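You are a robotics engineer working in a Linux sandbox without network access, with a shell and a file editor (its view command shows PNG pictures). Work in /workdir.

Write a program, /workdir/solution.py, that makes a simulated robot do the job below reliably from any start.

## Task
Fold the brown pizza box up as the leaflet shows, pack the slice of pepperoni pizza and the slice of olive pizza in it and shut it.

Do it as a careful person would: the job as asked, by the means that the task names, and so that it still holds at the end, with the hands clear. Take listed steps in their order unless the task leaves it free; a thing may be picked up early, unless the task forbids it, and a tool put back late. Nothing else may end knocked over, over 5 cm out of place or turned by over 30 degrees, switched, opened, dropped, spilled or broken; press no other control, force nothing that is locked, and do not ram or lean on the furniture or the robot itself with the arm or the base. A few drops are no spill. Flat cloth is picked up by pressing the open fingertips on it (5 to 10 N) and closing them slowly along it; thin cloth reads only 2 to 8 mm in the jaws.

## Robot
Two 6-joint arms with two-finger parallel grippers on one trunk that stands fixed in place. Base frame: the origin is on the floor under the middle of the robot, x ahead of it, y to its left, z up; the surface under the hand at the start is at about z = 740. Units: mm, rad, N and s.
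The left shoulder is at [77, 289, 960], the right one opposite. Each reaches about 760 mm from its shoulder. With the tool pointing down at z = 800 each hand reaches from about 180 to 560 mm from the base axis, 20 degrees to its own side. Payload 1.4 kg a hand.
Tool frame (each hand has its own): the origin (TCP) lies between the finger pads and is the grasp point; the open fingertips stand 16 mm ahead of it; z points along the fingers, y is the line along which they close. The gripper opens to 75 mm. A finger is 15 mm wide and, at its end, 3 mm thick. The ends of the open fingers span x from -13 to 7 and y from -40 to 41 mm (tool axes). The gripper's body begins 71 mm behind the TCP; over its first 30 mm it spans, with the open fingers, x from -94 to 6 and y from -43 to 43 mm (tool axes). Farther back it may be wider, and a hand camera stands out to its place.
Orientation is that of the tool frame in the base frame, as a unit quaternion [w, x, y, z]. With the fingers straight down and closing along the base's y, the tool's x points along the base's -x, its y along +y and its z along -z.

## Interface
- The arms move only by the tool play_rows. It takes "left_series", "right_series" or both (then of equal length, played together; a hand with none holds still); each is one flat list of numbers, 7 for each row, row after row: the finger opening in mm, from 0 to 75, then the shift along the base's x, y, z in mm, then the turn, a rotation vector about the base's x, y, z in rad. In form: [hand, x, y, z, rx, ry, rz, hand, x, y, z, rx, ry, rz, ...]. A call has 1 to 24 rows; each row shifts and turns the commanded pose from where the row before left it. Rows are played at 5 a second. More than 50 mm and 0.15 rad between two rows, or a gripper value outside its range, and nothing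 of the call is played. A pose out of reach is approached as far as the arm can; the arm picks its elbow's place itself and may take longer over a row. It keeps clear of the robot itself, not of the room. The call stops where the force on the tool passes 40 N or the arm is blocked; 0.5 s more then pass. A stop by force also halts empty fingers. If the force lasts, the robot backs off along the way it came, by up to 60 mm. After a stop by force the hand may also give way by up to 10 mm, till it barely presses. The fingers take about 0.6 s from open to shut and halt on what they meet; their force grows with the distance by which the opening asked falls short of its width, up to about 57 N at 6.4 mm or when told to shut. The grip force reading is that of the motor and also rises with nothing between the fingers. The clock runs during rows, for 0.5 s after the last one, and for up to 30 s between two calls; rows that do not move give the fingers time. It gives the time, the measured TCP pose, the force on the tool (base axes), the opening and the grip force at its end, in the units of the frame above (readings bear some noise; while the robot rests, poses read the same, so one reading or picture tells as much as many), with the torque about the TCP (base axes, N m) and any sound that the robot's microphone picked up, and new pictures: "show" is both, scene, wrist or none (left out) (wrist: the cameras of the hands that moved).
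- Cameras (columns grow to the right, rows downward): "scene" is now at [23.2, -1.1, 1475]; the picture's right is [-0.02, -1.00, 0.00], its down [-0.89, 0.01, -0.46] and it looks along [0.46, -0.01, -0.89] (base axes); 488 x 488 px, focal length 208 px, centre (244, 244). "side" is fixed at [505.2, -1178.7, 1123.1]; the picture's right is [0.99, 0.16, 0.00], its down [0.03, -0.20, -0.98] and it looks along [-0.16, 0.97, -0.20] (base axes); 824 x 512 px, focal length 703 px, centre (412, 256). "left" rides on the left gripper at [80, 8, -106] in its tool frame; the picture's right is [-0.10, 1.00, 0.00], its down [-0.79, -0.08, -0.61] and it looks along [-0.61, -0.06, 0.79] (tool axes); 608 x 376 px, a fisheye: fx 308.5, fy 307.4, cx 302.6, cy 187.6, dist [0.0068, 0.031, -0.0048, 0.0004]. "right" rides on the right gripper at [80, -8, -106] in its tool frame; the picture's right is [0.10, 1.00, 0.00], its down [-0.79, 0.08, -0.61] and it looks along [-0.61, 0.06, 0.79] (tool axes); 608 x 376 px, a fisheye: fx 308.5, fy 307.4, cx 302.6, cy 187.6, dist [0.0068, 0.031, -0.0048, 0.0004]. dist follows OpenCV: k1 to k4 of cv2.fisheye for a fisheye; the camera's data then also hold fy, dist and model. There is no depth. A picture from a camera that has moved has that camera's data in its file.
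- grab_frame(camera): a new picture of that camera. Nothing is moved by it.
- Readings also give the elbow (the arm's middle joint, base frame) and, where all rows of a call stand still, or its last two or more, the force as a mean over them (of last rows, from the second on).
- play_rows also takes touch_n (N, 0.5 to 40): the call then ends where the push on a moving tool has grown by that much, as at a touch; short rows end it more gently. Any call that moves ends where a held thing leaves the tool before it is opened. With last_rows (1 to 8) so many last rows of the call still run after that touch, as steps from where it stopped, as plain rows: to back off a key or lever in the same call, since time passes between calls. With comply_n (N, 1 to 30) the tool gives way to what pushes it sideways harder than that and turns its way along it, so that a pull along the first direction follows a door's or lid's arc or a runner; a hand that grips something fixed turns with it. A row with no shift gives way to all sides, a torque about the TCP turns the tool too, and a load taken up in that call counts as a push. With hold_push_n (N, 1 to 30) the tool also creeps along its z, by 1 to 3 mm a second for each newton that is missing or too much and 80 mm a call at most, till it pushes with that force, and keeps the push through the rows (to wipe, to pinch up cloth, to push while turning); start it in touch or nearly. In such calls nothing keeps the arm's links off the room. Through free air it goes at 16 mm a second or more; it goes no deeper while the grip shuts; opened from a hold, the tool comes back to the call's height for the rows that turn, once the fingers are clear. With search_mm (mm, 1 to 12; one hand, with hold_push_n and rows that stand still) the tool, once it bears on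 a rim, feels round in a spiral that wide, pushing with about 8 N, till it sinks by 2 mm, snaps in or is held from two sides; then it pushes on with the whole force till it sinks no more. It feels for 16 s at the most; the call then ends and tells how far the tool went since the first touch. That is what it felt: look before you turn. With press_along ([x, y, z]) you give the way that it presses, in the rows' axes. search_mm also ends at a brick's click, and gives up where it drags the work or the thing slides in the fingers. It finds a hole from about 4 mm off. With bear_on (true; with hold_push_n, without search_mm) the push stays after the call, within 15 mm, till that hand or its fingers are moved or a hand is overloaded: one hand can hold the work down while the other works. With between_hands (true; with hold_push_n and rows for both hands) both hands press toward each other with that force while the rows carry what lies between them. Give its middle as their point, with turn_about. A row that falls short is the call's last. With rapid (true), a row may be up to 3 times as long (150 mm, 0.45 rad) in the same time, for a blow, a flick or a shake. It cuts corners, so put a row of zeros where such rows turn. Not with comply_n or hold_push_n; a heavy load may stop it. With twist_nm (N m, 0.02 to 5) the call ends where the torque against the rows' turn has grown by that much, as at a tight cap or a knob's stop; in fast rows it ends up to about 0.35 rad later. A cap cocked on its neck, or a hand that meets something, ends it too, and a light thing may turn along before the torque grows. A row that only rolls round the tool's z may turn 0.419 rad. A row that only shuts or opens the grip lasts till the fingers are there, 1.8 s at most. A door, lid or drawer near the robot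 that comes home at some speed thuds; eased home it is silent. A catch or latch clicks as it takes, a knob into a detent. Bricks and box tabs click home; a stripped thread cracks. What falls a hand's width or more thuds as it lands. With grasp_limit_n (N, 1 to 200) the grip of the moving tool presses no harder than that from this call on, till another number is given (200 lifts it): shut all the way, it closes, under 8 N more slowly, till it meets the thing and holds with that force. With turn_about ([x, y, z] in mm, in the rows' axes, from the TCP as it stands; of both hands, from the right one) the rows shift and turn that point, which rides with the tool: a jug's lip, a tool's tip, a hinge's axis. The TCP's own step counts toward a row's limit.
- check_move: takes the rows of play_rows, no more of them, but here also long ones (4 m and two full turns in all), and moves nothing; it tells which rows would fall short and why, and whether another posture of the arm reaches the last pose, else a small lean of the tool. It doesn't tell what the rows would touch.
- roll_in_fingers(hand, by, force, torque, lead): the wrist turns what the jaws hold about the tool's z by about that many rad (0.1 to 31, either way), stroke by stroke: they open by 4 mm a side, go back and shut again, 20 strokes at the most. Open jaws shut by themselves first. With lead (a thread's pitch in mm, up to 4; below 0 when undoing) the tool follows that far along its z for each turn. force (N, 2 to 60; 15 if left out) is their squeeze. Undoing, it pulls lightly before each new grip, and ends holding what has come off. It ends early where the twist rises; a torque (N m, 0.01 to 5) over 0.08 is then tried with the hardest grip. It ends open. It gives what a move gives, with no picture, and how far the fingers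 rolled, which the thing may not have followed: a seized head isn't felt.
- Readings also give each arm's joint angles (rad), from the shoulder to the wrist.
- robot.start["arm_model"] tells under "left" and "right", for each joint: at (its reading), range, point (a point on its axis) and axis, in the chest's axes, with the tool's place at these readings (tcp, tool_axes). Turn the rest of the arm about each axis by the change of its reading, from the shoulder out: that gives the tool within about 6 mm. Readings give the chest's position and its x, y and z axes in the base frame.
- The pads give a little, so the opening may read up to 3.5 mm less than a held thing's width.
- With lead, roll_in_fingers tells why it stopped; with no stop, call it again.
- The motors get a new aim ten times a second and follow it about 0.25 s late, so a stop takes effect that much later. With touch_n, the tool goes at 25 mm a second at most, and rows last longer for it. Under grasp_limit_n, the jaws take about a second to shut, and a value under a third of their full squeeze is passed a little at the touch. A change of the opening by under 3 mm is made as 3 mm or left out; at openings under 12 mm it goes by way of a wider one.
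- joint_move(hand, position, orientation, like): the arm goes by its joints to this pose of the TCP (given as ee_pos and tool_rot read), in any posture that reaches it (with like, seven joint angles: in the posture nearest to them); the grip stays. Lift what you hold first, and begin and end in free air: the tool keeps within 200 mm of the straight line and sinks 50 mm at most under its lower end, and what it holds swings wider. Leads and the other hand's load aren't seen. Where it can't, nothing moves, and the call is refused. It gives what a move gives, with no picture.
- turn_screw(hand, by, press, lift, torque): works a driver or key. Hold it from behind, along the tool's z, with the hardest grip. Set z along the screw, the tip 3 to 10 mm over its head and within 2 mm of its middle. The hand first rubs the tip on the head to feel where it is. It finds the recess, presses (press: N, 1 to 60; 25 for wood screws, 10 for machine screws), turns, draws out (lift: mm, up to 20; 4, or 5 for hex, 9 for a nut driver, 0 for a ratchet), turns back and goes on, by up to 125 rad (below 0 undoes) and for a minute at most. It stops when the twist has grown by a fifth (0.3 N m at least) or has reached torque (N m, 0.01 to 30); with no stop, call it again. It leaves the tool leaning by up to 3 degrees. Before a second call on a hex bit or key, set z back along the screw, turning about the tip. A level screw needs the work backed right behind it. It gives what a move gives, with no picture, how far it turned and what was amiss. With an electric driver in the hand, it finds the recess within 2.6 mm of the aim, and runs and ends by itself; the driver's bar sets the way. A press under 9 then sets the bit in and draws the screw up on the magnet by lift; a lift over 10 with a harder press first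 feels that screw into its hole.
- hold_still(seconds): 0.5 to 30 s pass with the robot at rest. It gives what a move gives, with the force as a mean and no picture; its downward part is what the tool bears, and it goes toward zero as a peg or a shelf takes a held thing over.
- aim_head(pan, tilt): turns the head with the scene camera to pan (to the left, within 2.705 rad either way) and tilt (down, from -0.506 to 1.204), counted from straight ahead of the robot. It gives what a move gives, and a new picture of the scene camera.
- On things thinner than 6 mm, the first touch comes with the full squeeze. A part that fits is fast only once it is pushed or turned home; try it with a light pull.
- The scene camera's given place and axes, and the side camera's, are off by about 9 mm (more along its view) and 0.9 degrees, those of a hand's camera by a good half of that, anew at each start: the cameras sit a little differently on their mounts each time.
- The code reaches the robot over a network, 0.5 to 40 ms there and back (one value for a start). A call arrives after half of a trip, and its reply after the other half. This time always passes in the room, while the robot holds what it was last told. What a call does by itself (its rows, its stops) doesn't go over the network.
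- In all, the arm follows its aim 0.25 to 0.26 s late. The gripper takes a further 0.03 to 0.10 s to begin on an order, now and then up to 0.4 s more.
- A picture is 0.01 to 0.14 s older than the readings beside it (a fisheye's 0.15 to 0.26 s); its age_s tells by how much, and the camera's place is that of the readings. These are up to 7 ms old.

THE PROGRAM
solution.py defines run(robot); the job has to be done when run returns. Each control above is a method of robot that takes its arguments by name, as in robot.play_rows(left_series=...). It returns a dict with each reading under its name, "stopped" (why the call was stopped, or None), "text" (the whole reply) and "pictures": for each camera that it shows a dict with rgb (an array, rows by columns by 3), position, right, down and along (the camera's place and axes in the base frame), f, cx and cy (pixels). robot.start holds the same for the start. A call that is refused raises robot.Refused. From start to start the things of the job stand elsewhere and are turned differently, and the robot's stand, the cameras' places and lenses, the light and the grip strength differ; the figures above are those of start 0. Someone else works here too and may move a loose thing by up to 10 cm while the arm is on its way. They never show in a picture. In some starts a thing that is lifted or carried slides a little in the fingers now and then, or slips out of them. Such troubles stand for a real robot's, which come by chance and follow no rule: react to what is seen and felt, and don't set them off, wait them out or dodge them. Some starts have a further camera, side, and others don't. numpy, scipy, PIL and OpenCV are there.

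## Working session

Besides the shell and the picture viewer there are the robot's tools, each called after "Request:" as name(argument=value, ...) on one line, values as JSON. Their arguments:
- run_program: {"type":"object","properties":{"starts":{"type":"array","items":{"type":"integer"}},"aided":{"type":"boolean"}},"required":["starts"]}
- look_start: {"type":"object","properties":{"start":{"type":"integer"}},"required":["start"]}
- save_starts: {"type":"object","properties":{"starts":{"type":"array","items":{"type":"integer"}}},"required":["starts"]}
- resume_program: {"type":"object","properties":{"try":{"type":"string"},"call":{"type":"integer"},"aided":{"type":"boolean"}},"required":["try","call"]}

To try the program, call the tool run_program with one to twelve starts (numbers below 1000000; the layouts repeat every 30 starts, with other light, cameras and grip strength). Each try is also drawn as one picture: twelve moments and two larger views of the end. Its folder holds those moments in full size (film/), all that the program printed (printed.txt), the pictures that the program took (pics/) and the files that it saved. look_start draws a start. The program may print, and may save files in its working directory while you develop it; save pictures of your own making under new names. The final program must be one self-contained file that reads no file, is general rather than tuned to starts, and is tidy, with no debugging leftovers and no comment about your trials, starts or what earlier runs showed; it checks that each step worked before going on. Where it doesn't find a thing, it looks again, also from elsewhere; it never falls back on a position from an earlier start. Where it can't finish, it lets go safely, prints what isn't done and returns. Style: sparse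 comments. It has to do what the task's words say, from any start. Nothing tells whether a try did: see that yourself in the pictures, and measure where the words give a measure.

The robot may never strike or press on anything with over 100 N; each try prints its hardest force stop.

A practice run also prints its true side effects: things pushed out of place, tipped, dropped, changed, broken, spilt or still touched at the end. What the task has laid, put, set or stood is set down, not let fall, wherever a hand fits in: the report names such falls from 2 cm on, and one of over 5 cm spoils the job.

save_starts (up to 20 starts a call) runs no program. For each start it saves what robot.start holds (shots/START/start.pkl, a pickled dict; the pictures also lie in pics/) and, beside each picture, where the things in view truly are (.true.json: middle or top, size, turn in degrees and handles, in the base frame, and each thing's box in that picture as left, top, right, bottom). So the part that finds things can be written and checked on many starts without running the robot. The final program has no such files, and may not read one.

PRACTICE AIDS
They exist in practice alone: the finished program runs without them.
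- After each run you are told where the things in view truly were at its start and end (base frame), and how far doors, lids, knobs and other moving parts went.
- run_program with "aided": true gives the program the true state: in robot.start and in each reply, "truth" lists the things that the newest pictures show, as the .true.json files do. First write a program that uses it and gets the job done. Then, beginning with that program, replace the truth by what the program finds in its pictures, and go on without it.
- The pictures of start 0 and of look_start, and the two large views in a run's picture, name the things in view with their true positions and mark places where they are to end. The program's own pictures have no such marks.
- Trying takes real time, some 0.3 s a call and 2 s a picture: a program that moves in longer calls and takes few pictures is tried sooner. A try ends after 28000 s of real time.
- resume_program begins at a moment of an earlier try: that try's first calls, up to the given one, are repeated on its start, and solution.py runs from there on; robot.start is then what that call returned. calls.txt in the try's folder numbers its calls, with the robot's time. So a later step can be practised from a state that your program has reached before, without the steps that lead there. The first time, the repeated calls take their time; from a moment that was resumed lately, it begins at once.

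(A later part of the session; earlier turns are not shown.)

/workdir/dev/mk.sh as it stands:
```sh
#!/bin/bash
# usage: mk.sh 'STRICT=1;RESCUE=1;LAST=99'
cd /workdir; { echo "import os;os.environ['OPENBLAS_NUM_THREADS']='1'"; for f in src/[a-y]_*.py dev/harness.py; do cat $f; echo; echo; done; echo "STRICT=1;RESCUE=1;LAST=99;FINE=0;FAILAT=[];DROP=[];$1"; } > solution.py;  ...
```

```bash
cd /workdir; for d in runs/125_*; do echo == $d; grep "^T \|^END" $d/log.txt | sed 's/\.0 / /g; s/^T //' | cut -c1-130; done
```

```text
== runs/125_start253
p 180 8 0 1.7:46.8/3.4 2.4:46.8/3.2 y8 end 46.8/3.6 t0
p 180 8 0 1.7:48.0/0.8 2.4:45.9/2.6 3.1:45.9/2.4 3.8:45.9/2.8 y5 end 45.9/2.5 t2
p 180 8 0 1.7:47.2/1.8 2.4:47.2/1.7 3.1:42.4/6.8 y8 end 42.4/6.4 t2
p 180 8 0 1.7:48.7/1.5 2.4:44.9/3.7 y6 end 44.9/4.7 t0
p 180 8 0 1.7:49.3/1.5 2.4:43.7/6.5 y10 end 43.7/6.7 t4
p 180 8 0 1.7:48.2/1.2 2.4:44.1/4.6 y7 end 44.1/3.9 t0
o 0 8 0 1.7:37.1/5.9 2.4:37.5/6.6 y10 end 36.8/2.5 t3
o 0 8 0 1.7:37.9/3.8 2.4:37.9/3.5 y7 end 37.9/4 t1
o 0 8 0 1.7:41.7/3 2.4:41.7/3.2 y11 end 41.7/3 t0
o 0 8 0 1.7:36.1/5.9 2.4:36.1/6.3 y7 end 36.1/6.2 t0
o 0 8 0 1.7:36.8/6.2 2.4:37.0/6.2 y9 end 37.0/6.2 t0
o 0 8 0 1.7:42.3/0.7 2.4:38.2/4.8 y8 end 38.2/4.3 t1
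== runs/125_start254
p 0 8 0 1.7:42.2/1.4 2.4:38.4/4.8 y8 end 38.4/5.2 t1
p 0 8 0 1.7:39.9/3.3 2.4:39.9/3.8 y10 end 39.9/4 t1
p 0 8 0 1.7:42.2/1.6 2.4:42.2/1.3 3.1:37.2/7.1 y5 end 37.2/6.8 t1
p 0 8 0 1.7:39.9/2.6 2.4:39.9/3.1 y8 end 39.9/2.7 t0
p 0 8 0 1.7:43.3/0.7 2.4:39.1/5.1 y10 end 39.1/5.1 t1
p 0 8 0 1.7:41.8/2.8 2.4:41.8/2.4 3.1:41.8/2.6 3.8:41.8/2.3 y10 end 41.8/2.5 t1
o 180 8 0 1.7:49.0/1 2.4:44.8/5.2 y8 end 44.8/4.9 t0
o 180 8 0 1.7:48.3/2.1 2.4:44.1/5.1 y7 end 44.1/5.5 t1
o 180 8 0 1.7:48.6/2 2.4:48.3/1.5 3.1:44.1/5.2 y10 end 44.1/4.7 t1
o 180 8 0 1.7:48.6/1.1 2.4:44.1/4.5 y5 end 44.1/4.6 t1
o 180 8 0 1.7:44.1/4.9 2.4:44.1/4.8 y6 end 44.1/4.8 t0
o 180 8 0 1.7:48.3/1.3 2.4:44.1/4.4 y6 end 44.1/4.2 t0
== runs/125_start257
p 0 8 0 1.7:41.7/1.6 2.4:41.7/1.9 3.1:41.7/2.1 3.8:37.8/5.8 y8 end 37.8/6.2 t2
p 0 8 0 1.7:42.2/1.3 2.4:38.1/5 y10 end 38.1/4.4 t1
p 0 8 0 1.7:42.6/1.6 2.4:38.2/3.6 y8 end 38.2/3.2 t0
p 0 8 0 1.7:38.5/3.7 2.4:38.5/4.2 y9 end 38.5/3.7 t1
p 0 8 0 1.7:38.7/3.2 2.4:38.7/3.5 y9 end 38.7/3.7 t0
p 0 8 0 1.7:42.2/1 2.4:38.1/5.1 y11 end 38.1/5 t1
o 180 8 0 1.7:46.7/4 2.4:46.5/2.8 y8 end 46.5/3.2 t0
o 180 8 0 1.7:46.9/3.4 2.4:46.9/3.7 y9 end 46.9/3.3 t1
o 180 8 0 1.7:46.5/4.7 2.4:46.5/4.4 y10 end 46.5/4.5 t0
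o 180 8 0 1.7:48.8/1.3 2.4:44.6/4.1 y9 end 44.6/4 t0
o 180 8 0 1.7:47.1/2.9 2.4:47.1/3 y7 end 47.1/3.2 t0
o 180 8 0 1.7:49.9/3 2.4:44.7/3.5 y10 end 44.7/3 t0
== runs/125_start264
p 180 8 0 1.7:48.6/2 2.4:44.2/3.7 y10 end 44.2/3.8 t1
p 180 8 0 1.7:44.2/4.4 2.4:44.2/4.2 y5 end 44.2/4 t2
p 180 8 0 1.7:48.6/2.1 2.4:44.5/3.7 y8 end 44.5/4.7 t2
p 180 8 0 1.7:46.4/3.7 2.4:46.4/4 y10 end 46.4/4.1 t1
p 180 8 0 1.7:48.0/1.6 2.4:48.0/1.3 3.1:44.2/3.4 FAIL the slice hangs loose 2.4:44.2/2.6
p 180 8 0 1.7:48.3/0.6 2.4:44.5/3.7 y4 end 44.5/3.3 t1
o 0 8 0 1.7:43.8/1.2 2.4:39.7/5.1 y10 end 39.7/5.4 t2
o 0 8 0 1.7:38.1/4.9 2.4:38.1/4.8 y6 end 36.8/1.5 t4
o 0 8 0 1.7:42.2/0.7 2.4:38.4/5.6 y7 end 38.4/4.9 t0
o 0 8 0 1.7:42.9/2.1 2.4:42.9/1.7 3.1:39.0/6 y8 end 39.0/6.1 t2
o 0 8 0 1.7:38.7/5.1 2.4:38.7/4.6 y9 end 38.7/4.9 t1
o 0 8 0 1.7:41.9/1.9 2.4:41.9/1.9 3.1:38.1/7 y8 end 38.1/6.3 t1
== runs/125_start267
pepperoni out of reach
o 0 8 0 1.7:42.4/1.9 2.4:42.4/1.7 3.1:38.2/6.3 y6 end 38.2/6.6 t1
o 0 8 0 1.7:42.4/1.8 2.4:39.0/4.8 y10 end 39.0/4.8 t0
o 0 8 0 1.7:38.5/5.5 2.4:38.5/5.7 y10 end 38.5/5.9 t0
o 0 8 0 1.7:38.2/6 2.4:38.2/5.8 y11 end 38.2/6.8 t1
o 0 8 0 1.7:39.8/3.7 2.4:39.8/3.8 y11 end 39.8/3.9 t0
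o 0 8 0 1.7:42.1/1.8 2.4:42.1/1.6 3.1:38.2/6 y7 end 38.2/6 t1
== runs/125_start272
p 180 16 4 1.7:51.1/1.2 2.4:46.4/1.9 3.1:46.4/2.7 3.8:0.0/0 FAIL the fingers missed the
p 180 16 4 1.7:49.0/1.3 2.4:43.6/6.2 FAIL the slice hangs loose 2.4:43.6/6.2
p 180 24 4 1.7:51.1/1.6 2.4:47.2/4.8 y9 end 47.2/5.1 t2
p 180 24 8 1.7:49.0/2.7 2.4:49.0/2.2 3.1:49.0/2.3 3.8:49.0/2.7 FAIL stopped in row 5 (righ 2.4:0.0/0.8
p 180 24 4 1.7:46.8/4.2 2.4:46.8/3.8 y9 end 46.8/4 t1
p 0 -16 0 1.7:46.1/1.5 2.4:41.8/6.3 y15 end 41.8/6.4 t4
olive out of reach
== runs/125_start274
p 180 8 0 1.7:44.2/6.4 2.4:44.2/6.4 y8 end 44.2/6 t0
p 180 8 0 1.7:47.9/2.9 2.4:47.9/2.7 3.1:47.9/2.4 3.8:47.9/2.8 y8 end 47.9/2.2 t0
p 180 8 0 1.7:50.2/1.4 2.4:44.9/6.6 FAIL the slice hangs loose 2.4:45.2/6.3
p 180 8 0 1.7:48.5/2.2 2.4:48.5/1.5 3.1:44.6/4.1 y12 end 44.6/3.6 t1
p 180 8 0 1.7:48.2/2.7 2.4:48.2/2.5 3.1:48.2/2.6 3.8:48.2/2.6 y10 end 48.2/2.2 t1
p 180 8 0 1.7:48.5/1.5 2.4:48.5/1.6 3.1:44.6/4 y11 end 44.6/4.2 t1
o 0 8 0 FAIL the slice has moved
o 0 8 0 1.7:42.6/1.9 2.4:42.6/1.7 3.1:42.6/1.9 3.8:38.9/5.6 y6 end 38.9/6.5 t0
o 0 0 0 1.7:45.2/1.5 2.4:41.6/4.9 y13 end 41.6/5.3 t0
o 0 8 0 1.7:42.2/3.3 2.4:42.2/3.1 y9 end 42.2/3.3 t1
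o 0 8 0 1.7:42.2/3.8 2.4:42.2/3.5 y10 end 42.2/3.4 t1
o 0 8 0 1.7:40.9/5.2 2.4:40.9/5.9 y11 end 40.9/6.1 t0
== runs/125_start275
p 180 8 0 1.7:46.8/4 2.4:46.8/3.6 y9 end 46.8/3.5 t1
p 180 8 0 1.7:50.3/2.5 2.4:50.3/1.9 3.1:50.3/2.5 3.8:46.1/5.4 FAIL the slice hangs loose 2.4:46.1/5.5
p 180 8 0 1.7:51.5/1.7 2.4:47.1/4.8 FAIL the slice hangs loose 2.4:47.1/4.3
p 180 8 0 1.7:51.4/2 2.4:46.9/4.7 FAIL the slice hangs loose 2.4:46.9/4.4
p 180 8 0 1.7:47.3/4.3 2.4:47.3/4.6 y11 end 47.3/4.2 t1
p 180 8 0 1.7:51.6/1.4 2.4:47.3/3.6 FAIL the slice hangs loose 2.4:47.3/3.8
o 0 8 0 1.7:38.4/3.8 2.4:38.4/3.4 y8 end 38.4/3.7 t1
o 0 8 0 1.7:38.4/3.8 2.4:38.4/3.3 y7 end 38.4/3.7 t1
o 0 8 0 1.7:46.4/1.6 2.4:39.3/3.4 y8 end 39.3/3.1 t1
o 0 8 0 1.7:43.4/1.3 2.4:36.4/7.4 y7 end 36.4/6.7 t1
o 0 8 0 1.7:42.6/1.4 2.4:37.4/6 y8 end 37.4/6.5 t1
o 0 8 0 1.7:40.8/1.5 2.4:37.1/4.8 y7 end 36.9/5 t0
```

```bash
cd /workdir; dev/mk.sh 'STRICT=0;RESCUE=0'; tail -1 solution.py
```

```text
STRICT=1;RESCUE=1;LAST=99;FINE=0;FAILAT=[];DROP=[];STRICT=0;RESCUE=0
```

Request:
run_program(starts=[276,277,278,279,280,281,282,283,284,285,286,287], aided=true)

```text
start 276: the program ran to its end; ended at 1676 s after 744 calls; force stops 0; side effects: none; picture: runs/126_start276/film.png
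truly, at the start (base frame, mm): brown pizza box middle [370.0, 222.0, 741.0], turned 8.0 degrees; slice of pepperoni pizza middle [453.0, -179.0, 761.0], turned -95.0 degrees; brown pizza box inside top [370.0, 224.0, 743.0], turned 8.0 degrees; slice of olive pizza middle [442.0, -73.0, 761.0], turned 87.0 degrees; brown pizza box front wall middle [385.0, 108.0, 741.0], turned to -0.0 degrees (shut 90.0, open 0.0); brown pizza box wall top middle [389.0, 81.0, 741.0], turned to -0.0 degrees (shut 90.0, open 0.0); brown pizza box left side middle [260.0, 208.0, 741.0], turned to 0.0 degrees (shut 90.0, open 0.0); brown pizza box left front ear middle [276.0, 91.0, 741.0], turned to -0.0 degrees (shut 90.0, open 0.0); brown pizza box inner wall middle [392.0, 54.0, 741.0], turned to 0.0 degrees (shut 90.0, open 0.0); brown pizza box right side middle [480.0, 237.0, 741.0], turned to 0.0 degrees (shut 90.0, open 0.0); brown pizza box right front ear middle [495.0, 121.0, 741.0], turned to -0.0 degrees (shut 90.0, open 0.0); brown pizza box back wall middle [355.0, 337.0, 741.0], turned to -0.0 degrees (shut 90.0, open 0.0); brown pizza box left back ear middle [245.0, 322.0, 741.0], turned to 0.0 degrees (shut 90.0, open 0.0); brown pizza box right back ear middle [464.0, 351.0, 741.0], turned to 0.0 degrees (shut 90.0, open 0.0); brown pizza box lid middle [340.0, 447.0, 741.0], turned to 0.0 degrees (shut 90.0, open 0.0); brown pizza box left lid wing middle [240.0, 437.0, 741.0], turned to 0.0 degrees (shut 90.0, open 0.0)
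truly, at the end (base frame, mm): brown pizza box middle [353.0, 89.0, 741.0], turned 12.0 degrees; slice of pepperoni pizza middle [350.0, 131.0, 752.0], turned -107.0 degrees; brown pizza box inside top [353.0, 91.0, 743.0], turned 12.0 degrees; slice of olive pizza middle [360.0, 52.0, 752.0], turned 74.0 degrees; brown pizza box back wall middle [334.0, 180.0, 766.0], turned to 87.5 degrees (shut 90.0, open 0.0); brown pizza box left back ear middle [277.0, 163.0, 766.0], turned to 89.5 degrees (shut 90.0, open 0.0); brown pizza box right back ear middle [394.0, 188.0, 766.0], turned to 89.5 degrees (shut 90.0, open 0.0); brown pizza box lid middle [352.0, 96.0, 786.0], turned to 94.7 degrees (shut 90.0, open 0.0)
truly, parts that move: brown pizza box front wall turns from 90 (shut) to 0 (open) degrees: -0 at the start, -0 to 91.1 on the way, 89.4 at the end; brown pizza box wall top turns from 90 (shut) to 0 (open) degrees: -0 at the start, -0.2 to 98.5 on the way, 90.1 at the end; brown pizza box left side turns from 90 (shut) to 0 (open) degrees: 0 at the start, 0 to 137.5 on the way, 89.6 at the end; brown pizza box left front ear turns from 90 (shut) to 0 (open) degrees: -0 at the start, -5.5 to 172 on the way, 89.6 at the end; brown pizza box inner wall turns from 90 (shut) to 0 (open) degrees: 0 at the start, 0 to 109.6 on the way, 89.1 at the end; brown pizza box right side turns from 90 (shut) to 0 (open) degrees: 0 at the start, 0 to 136.9 on the way, 89.6 at the end; brown pizza box right front ear turns from 90 (shut) to 0 (open) degrees: -0 at the start, -4.6 to 172 on the way, 89.6 at the end; brown pizza box back wall turns from 90 (shut) to 0 (open) degrees: -0 at the start, -1 to 90.5 on the way, 87.5 at the end

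start 277: the program ran to its end; ended at 1669 s after 726 calls; force stops 0; side effects: none; picture: runs/126_start277/film.png
truly, at the start (base frame, mm): brown pizza box middle [349.0, 91.0, 741.0], turned -29.0 degrees; slice of pepperoni pizza middle [314.0, -228.0, 761.0], turned 155.0 degrees; brown pizza box inside top [350.0, 92.0, 743.0], turned -29.0 degrees; slice of olive pizza middle [417.0, -255.0, 761.0], turned -23.0 degrees; wooden serving board middle [365.0, -241.0, 746.0], turned -105.0 degrees; brown pizza box right front ear middle [389.0, -65.0, 741.0], turned to -0.0 degrees (shut 90.0, open 0.0); brown pizza box inner wall middle [267.0, -58.0, 741.0], turned to 0.0 degrees (shut 90.0, open 0.0); brown pizza box left front ear middle [195.0, 41.0, 741.0], turned to -0.0 degrees (shut 90.0, open 0.0); brown pizza box left side middle [252.0, 144.0, 741.0], turned to 0.0 degrees (shut 90.0, open 0.0); brown pizza box wall top middle [280.0, -35.0, 741.0], turned to -0.0 degrees (shut 90.0, open 0.0); brown pizza box front wall middle [293.0, -11.0, 741.0], turned to -0.0 degrees (shut 90.0, open 0.0); brown pizza box left back ear middle [308.0, 245.0, 741.0], turned to 0.0 degrees (shut 90.0, open 0.0); brown pizza box right side middle [446.0, 37.0, 741.0], turned to 0.0 degrees (shut 90.0, open 0.0); brown pizza box back wall middle [405.0, 192.0, 741.0], turned to -0.0 degrees (shut 90.0, open 0.0); brown pizza box right back ear middle [501.0, 138.0, 741.0], turned to 0.0 degrees (shut 90.0, open 0.0); brown pizza box left lid wing middle [371.0, 340.0, 741.0], turned to 0.0 degrees (shut 90.0, open 0.0)
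truly, at the end (base frame, mm): brown pizza box middle [340.0, 93.0, 741.0], turned 7.0 degrees; slice of pepperoni pizza middle [334.0, 58.0, 752.0], turned 66.0 degrees; brown pizza box inside top [339.0, 95.0, 743.0], turned 7.0 degrees; slice of olive pizza middle [342.0, 129.0, 752.0], turned -113.0 degrees; wooden serving board middle [365.0, -241.0, 746.0], turned -105.0 degrees; brown pizza box left back ear middle [270.0, 174.0, 766.0], turned to 89.4 degrees (shut 90.0, open 0.0); brown pizza box back wall middle [329.0, 185.0, 766.0], turned to 87.5 degrees (shut 90.0, open 0.0); brown pizza box right back ear middle [389.0, 188.0, 766.0], turned to 89.4 degrees (shut 90.0, open 0.0); brown pizza box lid middle [339.0, 100.0, 786.0], turned to 94.7 degrees (shut 90.0, open 0.0)
truly, parts that move: brown pizza box right front ear turns from 90 (shut) to 0 (open) degrees: -0 at the start, -4 to 162.4 on the way, 89.6 at the end; brown pizza box inner wall turns from 90 (shut) to 0 (open) degrees: 0 at the start, 0 to 108.5 on the way, 88.4 at the end; brown pizza box left front ear turns from 90 (shut) to 0 (open) degrees: -0 at the start, -0 to 171.9 on the way, 89.6 at the end; brown pizza box left side turns from 90 (shut) to 0 (open) degrees: 0 at the start, 0 to 133.6 on the way, 89.6 at the end; brown pizza box wall top turns from 90 (shut) to 0 (open) degrees: -0 at the start, -0.2 to 98.4 on the way, 90.7 at the end; brown pizza box front wall turns from 90 (shut) to 0 (open) degrees: -0 at the start, -0 to 91.4 on the way, 89.4 at the end; brown pizza box left back ear turns from 90 (shut) to 0 (open) degrees: 0 at the start, 0 to 171.9 on the way, 89.4 at the end; brown pizza box right side turns from 90 (shut) to 0 (open) degrees: 0 at the start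, 0 to 136.9 on the way, 89.9 at the end

start 278: the program ran to its end; ended at 1747 s after 858 calls; force stops 1, the hardest at 40 N; side effects: none; picture: runs/126_start278/film.png
truly, at the start (base frame, mm): brown pizza box middle [273.0, 264.0, 741.0], turned 13.0 degrees; slice of pepperoni pizza middle [411.0, -168.0, 761.0], turned -115.0 degrees; brown pizza box inside top [272.0, 266.0, 743.0], turned 13.0 degrees; slice of olive pizza middle [438.0, -64.0, 761.0], turned 67.0 degrees; brown pizza box front wall middle [298.0, 151.0, 741.0], turned to -0.0 degrees (shut 90.0, open 0.0); brown pizza box right side middle [381.0, 288.0, 741.0], turned to 0.0 degrees (shut 90.0, open 0.0); brown pizza box wall top middle [304.0, 124.0, 741.0], turned to -0.0 degrees (shut 90.0, open 0.0); brown pizza box right front ear middle [406.0, 174.0, 741.0], turned to -0.0 degrees (shut 90.0, open 0.0); brown pizza box inner wall middle [310.0, 98.0, 741.0], turned to 0.0 degrees (shut 90.0, open 0.0); brown pizza box left side middle [165.0, 240.0, 741.0], turned to 0.0 degrees (shut 90.0, open 0.0); brown pizza box back wall middle [247.0, 377.0, 741.0], turned to -0.0 degrees (shut 90.0, open 0.0); brown pizza box left front ear middle [190.0, 125.0, 741.0], turned to -0.0 degrees (shut 90.0, open 0.0); brown pizza box right back ear middle [355.0, 401.0, 741.0], turned to 0.0 degrees (shut 90.0, open 0.0); brown pizza box left back ear middle [140.0, 352.0, 741.0], turned to 0.0 degrees (shut 90.0, open 0.0); brown pizza box lid middle [223.0, 485.0, 741.0], turned to 0.0 degrees (shut 90.0, open 0.0); brown pizza box right lid wing middle [321.0, 510.0, 741.0], turned to 0.0 degrees (shut 90.0, open 0.0)
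truly, at the end (base frame, mm): brown pizza box middle [294.0, 145.0, 741.0], turned 9.0 degrees; slice of pepperoni pizza middle [340.0, 158.0, 752.0], turned 40.0 degrees; brown pizza box inside top [294.0, 146.0, 743.0], turned 9.0 degrees; slice of olive pizza middle [297.0, 110.0, 752.0], turned 68.0 degrees; brown pizza box back wall middle [280.0, 236.0, 766.0], turned to 87.5 degrees (shut 90.0, open 0.0); brown pizza box left back ear middle [222.0, 223.0, 766.0], turned to 89.5 degrees (shut 90.0, open 0.0); brown pizza box right back ear middle [339.0, 241.0, 766.0], turned to 89.4 degrees (shut 90.0, open 0.0); brown pizza box lid middle [293.0, 152.0, 786.0], turned to 94.7 degrees (shut 90.0, open 0.0); brown pizza box left lid wing middle [214.0, 137.0, 767.0], turned to 93.4 degrees (shut 90.0, open 0.0); brown pizza box right lid wing middle [374.0, 162.0, 767.0], turned to 90.2 degrees (shut 90.0, open 0.0); brown pizza box left side middle [209.0, 131.0, 766.0], turned to 89.6 degrees (shut 90.0, open 0.0); brown pizza box right side middle [380.0, 158.0, 766.0], turned to 89.8 degrees (shut 90.0, open 0.0)
truly, parts that move: brown pizza box front wall turns from 90 (shut) to 0 (open) degrees: -0 at the start, -0 to 90.6 on the way, 89.4 at the end; brown pizza box right side turns from 90 (shut) to 0 (open) degrees: 0 at the start, -0.1 to 139.9 on the way, 89.8 at the end; brown pizza box wall top turns from 90 (shut) to 0 (open) degrees: -0 at the start, -0.3 to 98.7 on the way, 90.4 at the end; brown pizza box right front ear turns from 90 (shut) to 0 (open) degrees: -0 at the start, -9.4 to 162.4 on the way, 89.6 at the end; brown pizza box inner wall turns from 90 (shut) to 0 (open) degrees: 0 at the start, 0 to 108.6 on the way, 88.7 at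 the end; brown pizza box left side turns from 90 (shut) to 0 (open) degrees: 0 at the start, 0 to 137.7 on the way, 89.6 at the end; brown pizza box back wall turns from 90 (shut) to 0 (open) degrees: -0 at the start, -0.6 to 90.5 on the way, 87.5 at the end; brown pizza box left front ear turns from 90 (shut) to 0 (open) degrees: -0 at the start, -5.8 to 164.7 on the way, 89.6 at the end

start 279: the program ran to its end; ended at 1952 s after 872 calls; force stops 2, the hardest at 40 N; side effects: none; picture: runs/126_start279/film.png
truly, at the start (base frame, mm): brown pizza box middle [314.0, 79.0, 741.0], turned 11.0 degrees; slice of pepperoni pizza middle [350.0, -206.0, 761.0], turned 20.0 degrees; brown pizza box inside top [314.0, 81.0, 743.0], turned 11.0 degrees; slice of olive pizza middle [258.0, -261.0, 761.0], turned -158.0 degrees; wooden serving board middle [304.0, -234.0, 746.0], turned 120.0 degrees; brown pizza box inner wall middle [346.0, -88.0, 741.0], turned to 0.0 degrees (shut 90.0, open 0.0); brown pizza box back wall middle [292.0, 193.0, 741.0], turned to -0.0 degrees (shut 90.0, open 0.0); brown pizza box right side middle [423.0, 100.0, 741.0], turned to 0.0 degrees (shut 90.0, open 0.0); brown pizza box wall top middle [341.0, -62.0, 741.0], turned to -0.0 degrees (shut 90.0, open 0.0); brown pizza box left side middle [205.0, 58.0, 741.0], turned to 0.0 degrees (shut 90.0, open 0.0); brown pizza box right back ear middle [401.0, 213.0, 741.0], turned to 0.0 degrees (shut 90.0, open 0.0); brown pizza box left back ear middle [184.0, 171.0, 741.0], turned to 0.0 degrees (shut 90.0, open 0.0); brown pizza box front wall middle [336.0, -35.0, 741.0], turned to -0.0 degrees (shut 90.0, open 0.0); brown pizza box left front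 ear middle [228.0, -57.0, 741.0], turned to -0.0 degrees (shut 90.0, open 0.0); brown pizza box right front ear middle [445.0, -16.0, 741.0], turned to -0.0 degrees (shut 90.0, open 0.0); brown pizza box lid middle [271.0, 301.0, 741.0], turned to 0.0 degrees (shut 90.0, open 0.0)
truly, at the end (base frame, mm): brown pizza box middle [331.0, 105.0, 741.0], turned -1.0 degrees; slice of pepperoni pizza middle [326.0, 72.0, 752.0], turned 60.0 degrees; brown pizza box inside top [331.0, 107.0, 743.0], turned -1.0 degrees; slice of olive pizza middle [338.0, 144.0, 752.0], turned -121.0 degrees; wooden serving board middle [304.0, -234.0, 746.0], turned 120.0 degrees; brown pizza box left back ear middle [273.0, 195.0, 766.0], turned to 89.4 degrees (shut 90.0, open 0.0); brown pizza box back wall middle [333.0, 197.0, 766.0], turned to 87.5 degrees (shut 90.0, open 0.0); brown pizza box right back ear middle [393.0, 192.0, 766.0], turned to 89.4 degrees (shut 90.0, open 0.0); brown pizza box left lid wing middle [250.0, 111.0, 767.0], turned to 92.0 degrees (shut 90.0, open 0.0); brown pizza box lid middle [331.0, 112.0, 786.0], turned to 94.7 degrees (shut 90.0, open 0.0); brown pizza box left side middle [244.0, 107.0, 766.0], turned to 89.6 degrees (shut 90.0, open 0.0)
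truly, parts that move: brown pizza box inner wall turns from 90 (shut) to 0 (open) degrees: 0 at the start, 0 to 110.8 on the way, 89.7 at the end; brown pizza box back wall turns from 90 (shut) to 0 (open) degrees: -0 at the start, -0.8 to 90.5 on the way, 87.5 at the end; brown pizza box right side turns from 90 (shut) to 0 (open) degrees: 0 at the start, 0 to 137.6 on the way, 89.6 at the end; brown pizza box wall top turns from 90 (shut) to 0 (open) degrees: -0 at the start, -0.2 to 96.9 on the way, 89.4 at the end; brown pizza box left side turns from 90 (shut) to 0 (open) degrees: 0 at the start, 0 to 131.1 on the way, 89.6 at the end; brown pizza box right back ear turns from 90 (shut) to 0 (open) degrees: 0 at the start, -6.2 to 172 on the way, 89.4 at the end; brown pizza box left back ear turns from 90 (shut) to 0 (open) degrees: 0 at the start, 0 to 172 on the way, 89.4 at the end; brown pizza box front wall turns from 90 (shut) to 0 (open) degrees: -0 at the start, -0 to 91.2 on the way, 89.4 at the end

start 280: the program ran to its end; ended at 1782 s after 843 calls; force stops 0; side effects: none; picture: runs/126_start280/film.png
truly, at the start (base frame, mm): brown pizza box middle [375.0, 157.0, 741.0], turned -15.0 degrees; slice of pepperoni pizza middle [563.0, -224.0, 761.0], turned -75.0 degrees; brown pizza box inside top [375.0, 159.0, 743.0], turned -15.0 degrees; slice of olive pizza middle [517.0, -128.0, 761.0], turned 107.0 degrees; brown pizza box left side middle [268.0, 187.0, 741.0], turned to 0.0 degrees (shut 90.0, open 0.0); brown pizza box left front ear middle [237.0, 73.0, 741.0], turned to -0.0 degrees (shut 90.0, open 0.0); brown pizza box front wall middle [344.0, 46.0, 741.0], turned to -0.0 degrees (shut 90.0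, open 0.0); brown pizza box wall top middle [336.0, 19.0, 741.0], turned to -0.0 degrees (shut 90.0, open 0.0); brown pizza box left back ear middle [299.0, 298.0, 741.0], turned to 0.0 degrees (shut 90.0, open 0.0); brown pizza box inner wall middle [329.0, -7.0, 741.0], turned to 0.0 degrees (shut 90.0, open 0.0); brown pizza box back wall middle [405.0, 269.0, 741.0], turned to -0.0 degrees (shut 90.0, open 0.0); brown pizza box right side middle [481.0, 128.0, 741.0], turned to 0.0 degrees (shut 90.0, open 0.0); brown pizza box right front ear middle [450.0, 14.0, 741.0], turned to -0.0 degrees (shut 90.0, open 0.0); brown pizza box right back ear middle [512.0, 239.0, 741.0], turned to 0.0 degrees (shut 90.0, open 0.0); brown pizza box left lid wing middle [339.0, 405.0, 741.0], turned to 0.0 degrees (shut 90.0, open 0.0); brown pizza box lid middle [435.0, 375.0, 741.0], turned to 0.0 degrees (shut 90.0, open 0.0)
truly, at the end (base frame, mm): brown pizza box middle [392.0, 68.0, 741.0], turned 12.0 degrees; slice of pepperoni pizza middle [387.0, 110.0, 752.0], turned -107.0 degrees; brown pizza box inside top [392.0, 69.0, 743.0], turned 12.0 degrees; slice of olive pizza middle [362.0, 52.0, 752.0], turned -137.0 degrees; brown pizza box left back ear middle [316.0, 142.0, 766.0], turned to 89.5 degrees (shut 90.0, open 0.0); brown pizza box back wall middle [374.0, 158.0, 766.0], turned to 87.5 degrees (shut 90.0, open 0.0); brown pizza box right back ear middle [433.0, 166.0, 766.0], turned to 89.5 degrees (shut 90.0, open 0.0)
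truly, parts that move: brown pizza box left side turns from 90 (shut) to 0 (open) degrees: 0 at the start, 0 to 132.7 on the way, 89.4 at the end; brown pizza box left front ear turns from 90 (shut) to 0 (open) degrees: -0 at the start, -0 to 172 on the way, 89.6 at the end; brown pizza box front wall turns from 90 (shut) to 0 (open) degrees: -0 at the start, -0 to 91.2 on the way, 89.4 at the end; brown pizza box wall top turns from 90 (shut) to 0 (open) degrees: -0 at the start, -0.3 to 98.3 on the way, 89.8 at the end; brown pizza box left back ear turns from 90 (shut) to 0 (open) degrees: 0 at the start, 0 to 172 on the way, 89.5 at the end; brown pizza box inner wall turns from 90 (shut) to 0 (open) degrees: 0 at the start, 0 to 109.2 on the way, 89.4 at the end; brown pizza box back wall turns from 90 (shut) to 0 (open) degrees: -0 at the start, -0.6 to 90.5 on the way, 87.5 at the end; brown pizza box right side turns from 90 (shut) to 0 (open) degrees: 0 at the start, 0 to 135.8 on the way, 89.4 at the end

start 281: the program ran to its end; ended at 1668 s after 819 calls; force stops 1, the hardest at 40 N; side effects: none; picture: runs/126_start281/film.png
truly, at the start (base frame, mm): brown pizza box middle [357.0, 203.0, 741.0], turned -28.0 degrees; slice of pepperoni pizza middle [405.0, -140.0, 761.0], turned 128.0 degrees; brown pizza box inside top [358.0, 204.0, 743.0], turned -28.0 degrees; slice of olive pizza middle [486.0, -210.0, 761.0], turned -50.0 degrees; brown pizza box front wall middle [302.0, 101.0, 741.0], turned to -0.0 degrees (shut 90.0, open 0.0); brown pizza box wall top middle [289.0, 77.0, 741.0], turned to -0.0 degrees (shut 90.0, open 0.0); brown pizza box left front ear middle [204.0, 152.0, 741.0], turned to -0.0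 degrees (shut 90.0, open 0.0); brown pizza box inner wall middle [276.0, 53.0, 741.0], turned to 0.0 degrees (shut 90.0, open 0.0); brown pizza box left side middle [260.0, 256.0, 741.0], turned to 0.0 degrees (shut 90.0, open 0.0); brown pizza box right front ear middle [398.0, 47.0, 741.0], turned to -0.0 degrees (shut 90.0, open 0.0); brown pizza box right side middle [454.0, 150.0, 741.0], turned to 0.0 degrees (shut 90.0, open 0.0); brown pizza box back wall middle [412.0, 305.0, 741.0], turned to -0.0 degrees (shut 90.0, open 0.0); brown pizza box left back ear middle [315.0, 357.0, 741.0], turned to 0.0 degrees (shut 90.0, open 0.0); brown pizza box right back ear middle [509.0, 252.0, 741.0], turned to 0.0 degrees (shut 90.0, open 0.0); brown pizza box lid middle [465.0, 402.0, 741.0], turned to 0.0 degrees (shut 90.0, open 0.0); brown pizza box left lid wing middle [378.0, 453.0, 741.0], turned to 0.0 degrees (shut 90.0, open 0.0)
truly, at the end (base frame, mm): brown pizza box middle [314.0, 126.0, 741.0], turned -7.0 degrees; slice of pepperoni pizza middle [304.0, 91.0, 752.0], turned 54.0 degrees; brown pizza box inside top [314.0, 128.0, 743.0], turned -7.0 degrees; slice of olive pizza middle [356.0, 127.0, 752.0], turned 23.0 degrees; brown pizza box left back ear middle [265.0, 221.0, 766.0], turned to 89.8 degrees (shut 90.0, open 0.0); brown pizza box back wall middle [325.0, 218.0, 766.0], turned to 87.8 degrees (shut 90.0, open 0.0); brown pizza box right back ear middle [384.0, 207.0, 766.0], turned to 89.7 degrees (shut 90.0, open 0.0); brown pizza box left lid wing middle [234.0, 140.0, 767.0], turned to 93.3 degrees (shut 90.0, open 0.0); brown pizza box lid middle [315.0, 133.0, 786.0], turned to 94.4 degrees (shut 90.0, open 0.0); brown pizza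 box left side middle [228.0, 137.0, 766.0], turned to 89.6 degrees (shut 90.0, open 0.0)
truly, parts that move: brown pizza box front wall turns from 90 (shut) to 0 (open) degrees: -0 at the start, -0 to 91.5 on the way, 89.4 at the end; brown pizza box wall top turns from 90 (shut) to 0 (open) degrees: -0 at the start, -0.2 to 92.8 on the way, 90 at the end; brown pizza box left front ear turns from 90 (shut) to 0 (open) degrees: -0 at the start, -0 to 166.7 on the way, 89.6 at the end; brown pizza box inner wall turns from 90 (shut) to 0 (open) degrees: 0 at the start, 0 to 111 on the way, 89.2 at the end; brown pizza box left side turns from 90 (shut) to 0 (open) degrees: 0 at the start, 0 to 130.9 on the way, 89.6 at the end; brown pizza box right front ear turns from 90 (shut) to 0 (open) degrees: -0 at the start, -7.4 to 154.6 on the way, 89.6 at the end; brown pizza box right side turns from 90 (shut) to 0 (open) degrees: 0 at the start, 0 to 138.8 on the way, 89.6 at the end; brown pizza box back wall turns from 90 (shut) to 0 (open) degrees: -0 at the start, -1.3 to 90.5 on the way, 87.8 at the end

start 282: the program ran to its end; ended at 2054 s after 931 calls; force stops 0; side effects: none; picture: runs/126_start282/film.png
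truly, at the start (base frame, mm): brown pizza box middle [303.0, 166.0, 741.0], turned -33.0 degrees; slice of pepperoni pizza middle [300.0, -140.0, 761.0], turned -172.0 degrees; brown pizza box inside top [304.0, 167.0, 743.0], turned -33.0 degrees; slice of olive pizza middle [402.0, -106.0, 761.0], turned 10.0 degrees; brown pizza box back wall middle [365.0, 263.0, 741.0], turned to -0.0 degrees (shut 90.0, open 0.0); brown pizza box left back ear middle [272.0, 322.0, 741.0], turned to 0.0 degrees (shut 90.0, open 0.0); brown pizza box left side middle [209.0, 226.0, 741.0], turned to 0.0 degrees (shut 90.0, open 0.0); brown pizza box right back ear middle [458.0, 203.0, 741.0], turned to 0.0 degrees (shut 90.0, open 0.0); brown pizza box right side middle [396.0, 106.0, 741.0], turned to 0.0 degrees (shut 90.0, open 0.0); brown pizza box lid middle [425.0, 356.0, 741.0], turned to 0.0 degrees (shut 90.0, open 0.0); brown pizza box front wall middle [240.0, 68.0, 741.0], turned to -0.0 degrees (shut 90.0, open 0.0); brown pizza box left lid wing middle [342.0, 413.0, 741.0], turned to 0.0 degrees (shut 90.0, open 0.0); brown pizza box right lid wing middle [511.0, 305.0, 741.0], turned to 0.0 degrees (shut 90.0, open 0.0); brown pizza box wall top middle [226.0, 45.0, 741.0], turned to -0.0 degrees (shut 90.0, open 0.0); brown pizza box left front ear middle [146.0, 126.0, 741.0], turned to -0.0 degrees (shut 90.0, open 0.0); brown pizza box right front ear middle [333.0, 7.0, 741.0], turned to -0.0 degrees (shut 90.0, open 0.0)
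truly, at the end (base frame, mm): brown pizza box middle [328.0, 93.0, 741.0], turned -8.0 degrees; slice of pepperoni pizza middle [351.0, 125.0, 752.0], turned -128.0 degrees; brown pizza box inside top [328.0, 95.0, 743.0], turned -8.0 degrees; slice of olive pizza middle [321.0, 63.0, 752.0], turned 53.0 degrees; brown pizza box left back ear middle [281.0, 189.0, 766.0], turned to 89.5 degrees (shut 90.0, open 0.0); brown pizza box back wall middle [341.0, 185.0, 766.0], turned to 87.5 degrees (shut 90.0, open 0.0); brown pizza box right back ear middle [399.0, 172.0, 765.0], turned to 89.4 degrees (shut 90.0, open 0.0); brown pizza box left lid wing middle [248.0, 109.0, 767.0], turned to 92.4 degrees (shut 90.0, open 0.0); brown pizza box left side middle [242.0, 106.0, 766.0], turned to 89.6 degrees (shut 90.0, open 0.0); brown pizza box lid middle [329.0, 100.0, 786.0], turned to 94.7 degrees (shut 90.0, open 0.0); wooden serving board middle [351.0, -123.0, 746.0], turned -72.0 degrees
truly, parts that move: brown pizza box back wall turns from 90 (shut) to 0 (open) degrees: -0 at the start, -0.7 to 90.5 on the way, 87.5 at the end; brown pizza box left back ear turns from 90 (shut) to 0 (open) degrees: 0 at the start, 0 to 172 on the way, 89.5 at the end; brown pizza box left side turns from 90 (shut) to 0 (open) degrees: 0 at the start, 0 to 130 on the way, 89.6 at the end; brown pizza box right back ear turns from 90 (shut) to 0 (open) degrees: 0 at the start, -10 to 172 on the way, 89.4 at the end; brown pizza box right side turns from 90 (shut) to 0 (open) degrees: 0 at the start, 0 to 139.9 on the way, 89.9 at the end; brown pizza box lid turns from 90 (shut) to 0 (open) degrees: 0 at the start, -9.1 to 94.7 on the way, 94.7 at the end; brown pizza box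 front wall turns from 90 (shut) to 0 (open) degrees: -0 at the start, -0.5 to 91.2 on the way, 89.4 at the end; brown pizza box left lid wing turns from 90 (shut) to 0 (open) degrees: 0 at the start, 0 to 172 on the way, 92.4 at the end

start 283: the program ran to its end; ended at 1599 s after 719 calls; force stops 0; side effects: none; picture: runs/126_start283/film.png
truly, at the start (base frame, mm): brown pizza box middle [407.0, 174.0, 741.0], turned 21.0 degrees; slice of pepperoni pizza middle [371.0, -225.0, 761.0], turned -85.0 degrees; brown pizza box inside top [406.0, 176.0, 743.0], turned 21.0 degrees; slice of olive pizza middle [342.0, -122.0, 761.0], turned 97.0 degrees; brown pizza box left side middle [304.0, 134.0, 741.0], turned to 0.0 degrees (shut 90.0, open 0.0); wooden serving board middle [357.0, -174.0, 746.0], turned 15.0 degrees; brown pizza box left back ear middle [262.0, 241.0, 741.0], turned to 0.0 degrees (shut 90.0, open 0.0); brown pizza box left front ear middle [347.0, 24.0, 741.0], turned to -0.0 degrees (shut 90.0, open 0.0); brown pizza box back wall middle [364.0, 282.0, 741.0], turned to -0.0 degrees (shut 90.0, open 0.0); brown pizza box front wall middle [449.0, 66.0, 741.0], turned to -0.0 degrees (shut 90.0, open 0.0); brown pizza box wall top middle [459.0, 41.0, 741.0], turned to -0.0 degrees (shut 90.0, open 0.0); brown pizza box inner wall middle [469.0, 16.0, 741.0], turned to 0.0 degrees (shut 90.0, open 0.0); brown pizza box right side middle [510.0, 215.0, 741.0], turned to 0.0 degrees (shut 90.0, open 0.0); brown pizza box left lid wing middle [229.0, 351.0, 741.0], turned to 0.0 degrees (shut 90.0, open 0.0); brown pizza box right back ear middle [467.0, 322.0, 741.0], turned to 0.0 degrees (shut 90.0,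 open 0.0); brown pizza box right front ear middle [553.0, 105.0, 741.0], turned to -0.0 degrees (shut 90.0, open 0.0)
truly, at the end (base frame, mm): brown pizza box middle [350.0, 82.0, 741.0], turned 8.0 degrees; slice of pepperoni pizza middle [383.0, 92.0, 752.0], turned 39.0 degrees; brown pizza box inside top [350.0, 84.0, 743.0], turned 8.0 degrees; slice of olive pizza middle [315.0, 72.0, 752.0], turned -139.0 degrees; brown pizza box left back ear middle [279.0, 161.0, 766.0], turned to 89.5 degrees (shut 90.0, open 0.0); brown pizza box back wall middle [337.0, 174.0, 766.0], turned to 87.5 degrees (shut 90.0, open 0.0); brown pizza box right back ear middle [396.0, 178.0, 765.0], turned to 89.5 degrees (shut 90.0, open 0.0); wooden serving board middle [357.0, -174.0, 746.0], turned 15.0 degrees; brown pizza box lid middle [349.0, 89.0, 786.0], turned to 94.6 degrees (shut 90.0, open 0.0)
truly, parts that move: brown pizza box left side turns from 90 (shut) to 0 (open) degrees: 0 at the start, 0 to 136.9 on the way, 89.6 at the end; brown pizza box left back ear turns from 90 (shut) to 0 (open) degrees: 0 at the start, -4.3 to 172 on the way, 89.5 at the end; brown pizza box left front ear turns from 90 (shut) to 0 (open) degrees: -0 at the start, -4.3 to 172 on the way, 89.6 at the end; brown pizza box back wall turns from 90 (shut) to 0 (open) degrees: -0 at the start, -0.8 to 90.5 on the way, 87.5 at the end; brown pizza box front wall turns from 90 (shut) to 0 (open) degrees: -0 at the start, -0 to 90.9 on the way, 89.4 at the end; brown pizza box wall top turns from 90 (shut) to 0 (open) degrees: -0 at the start, -0.3 to 98.8 on the way, 89.5 at the end; brown pizza box inner wall turns from 90 (shut) to 0 (open) degrees: 0 at the start, 0 to 110.9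 on the way, 89.6 at the end; brown pizza box right side turns from 90 (shut) to 0 (open) degrees: 0 at the start, 0 to 136.8 on the way, 91 at the end

start 284: the program ran to its end; ended at 1683 s after 799 calls; force stops 1, the hardest at 40 N; side effects: none; picture: runs/126_start284/film.png
truly, at the start (base frame, mm): brown pizza box middle [345.0, 243.0, 741.0], turned -6.0 degrees; slice of pepperoni pizza middle [351.0, -73.0, 761.0], turned 98.0 degrees; brown pizza box inside top [345.0, 245.0, 743.0], turned -6.0 degrees; slice of olive pizza middle [384.0, -175.0, 761.0], turned -80.0 degrees; brown pizza box back wall middle [357.0, 358.0, 741.0], turned to -0.0 degrees (shut 90.0, open 0.0); brown pizza box left back ear middle [247.0, 369.0, 741.0], turned to 0.0 degrees (shut 90.0, open 0.0); brown pizza box left side middle [235.0, 254.0, 741.0], turned to 0.0 degrees (shut 90.0, open 0.0); brown pizza box right back ear middle [467.0, 347.0, 741.0], turned to 0.0 degrees (shut 90.0, open 0.0); brown pizza box right side middle [455.0, 232.0, 741.0], turned to 0.0 degrees (shut 90.0, open 0.0); brown pizza box lid middle [368.0, 468.0, 741.0], turned to 0.0 degrees (shut 90.0, open 0.0); brown pizza box front wall middle [334.0, 128.0, 741.0], turned to -0.0 degrees (shut 90.0, open 0.0); brown pizza box left lid wing middle [268.0, 482.0, 741.0], turned to 0.0 degrees (shut 90.0, open 0.0); brown pizza box right lid wing middle [469.0, 461.0, 741.0], turned to 0.0 degrees (shut 90.0, open 0.0); brown pizza box wall top middle [331.0, 101.0, 741.0], turned to -0.0 degrees (shut 90.0, open 0.0); brown pizza box left front ear middle [223.0, 137.0, 741.0], turned to -0.0 degrees (shut 90.0, open 0.0); brown pizza box right front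 ear middle [443.0, 115.0, 741.0], turned to -0.0 degrees (shut 90.0, open 0.0)
truly, at the end (base frame, mm): brown pizza box middle [326.0, 168.0, 741.0], turned 2.0 degrees; slice of pepperoni pizza middle [315.0, 197.0, 752.0], turned 92.0 degrees; brown pizza box inside top [326.0, 170.0, 743.0], turned 2.0 degrees; slice of olive pizza middle [338.0, 135.0, 752.0], turned -87.0 degrees; brown pizza box left back ear middle [263.0, 254.0, 766.0], turned to 89.4 degrees (shut 90.0, open 0.0); brown pizza box back wall middle [323.0, 260.0, 766.0], turned to 87.5 degrees (shut 90.0, open 0.0); brown pizza box right back ear middle [382.0, 259.0, 766.0], turned to 89.4 degrees (shut 90.0, open 0.0); brown pizza box lid middle [326.0, 175.0, 786.0], turned to 94.7 degrees (shut 90.0, open 0.0); brown pizza box left lid wing middle [245.0, 169.0, 767.0], turned to 92.7 degrees (shut 90.0, open 0.0); brown pizza box left side middle [240.0, 164.0, 766.0], turned to 89.6 degrees (shut 90.0, open 0.0); brown pizza box right lid wing middle [408.0, 176.0, 767.0], turned to 89.9 degrees (shut 90.0, open 0.0); brown pizza box right side middle [413.0, 171.0, 766.0], turned to 89.6 degrees (shut 90.0, open 0.0)
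truly, parts that move: brown pizza box back wall turns from 90 (shut) to 0 (open) degrees: -0 at the start, -0.8 to 90.5 on the way, 87.5 at the end; brown pizza box left back ear turns from 90 (shut) to 0 (open) degrees: 0 at the start, -1.8 to 172 on the way, 89.4 at the end; brown pizza box left side turns from 90 (shut) to 0 (open) degrees: 0 at the start, 0 to 135.4 on the way, 89.6 at the end; brown pizza box right back ear turns from 90 (shut) to 0 (open) degrees: 0 at the start, -5.3 to 172 on the way, 89.4 at the end; brown pizza box right side turns from 90 (shut) to 0 (open) degrees: 0 at the start, 0 to 137.4 on the way, 89.6 at the end; brown pizza box lid turns from 90 (shut) to 0 (open) degrees: 0 at the start, -11 to 94.7 on the way, 94.7 at the end; brown pizza box front wall turns from 90 (shut) to 0 (open) degrees: -0 at the start, -0.2 to 91 on the way, 89.4 at the end; brown pizza box left lid wing turns from 90 (shut) to 0 (open) degrees: 0 at the start, 0 to 172 on the way, 92.7 at the end

start 285: the program ran to its end; ended at 1772 s after 854 calls; force stops 0; side effects: none; picture: runs/126_start285/film.png
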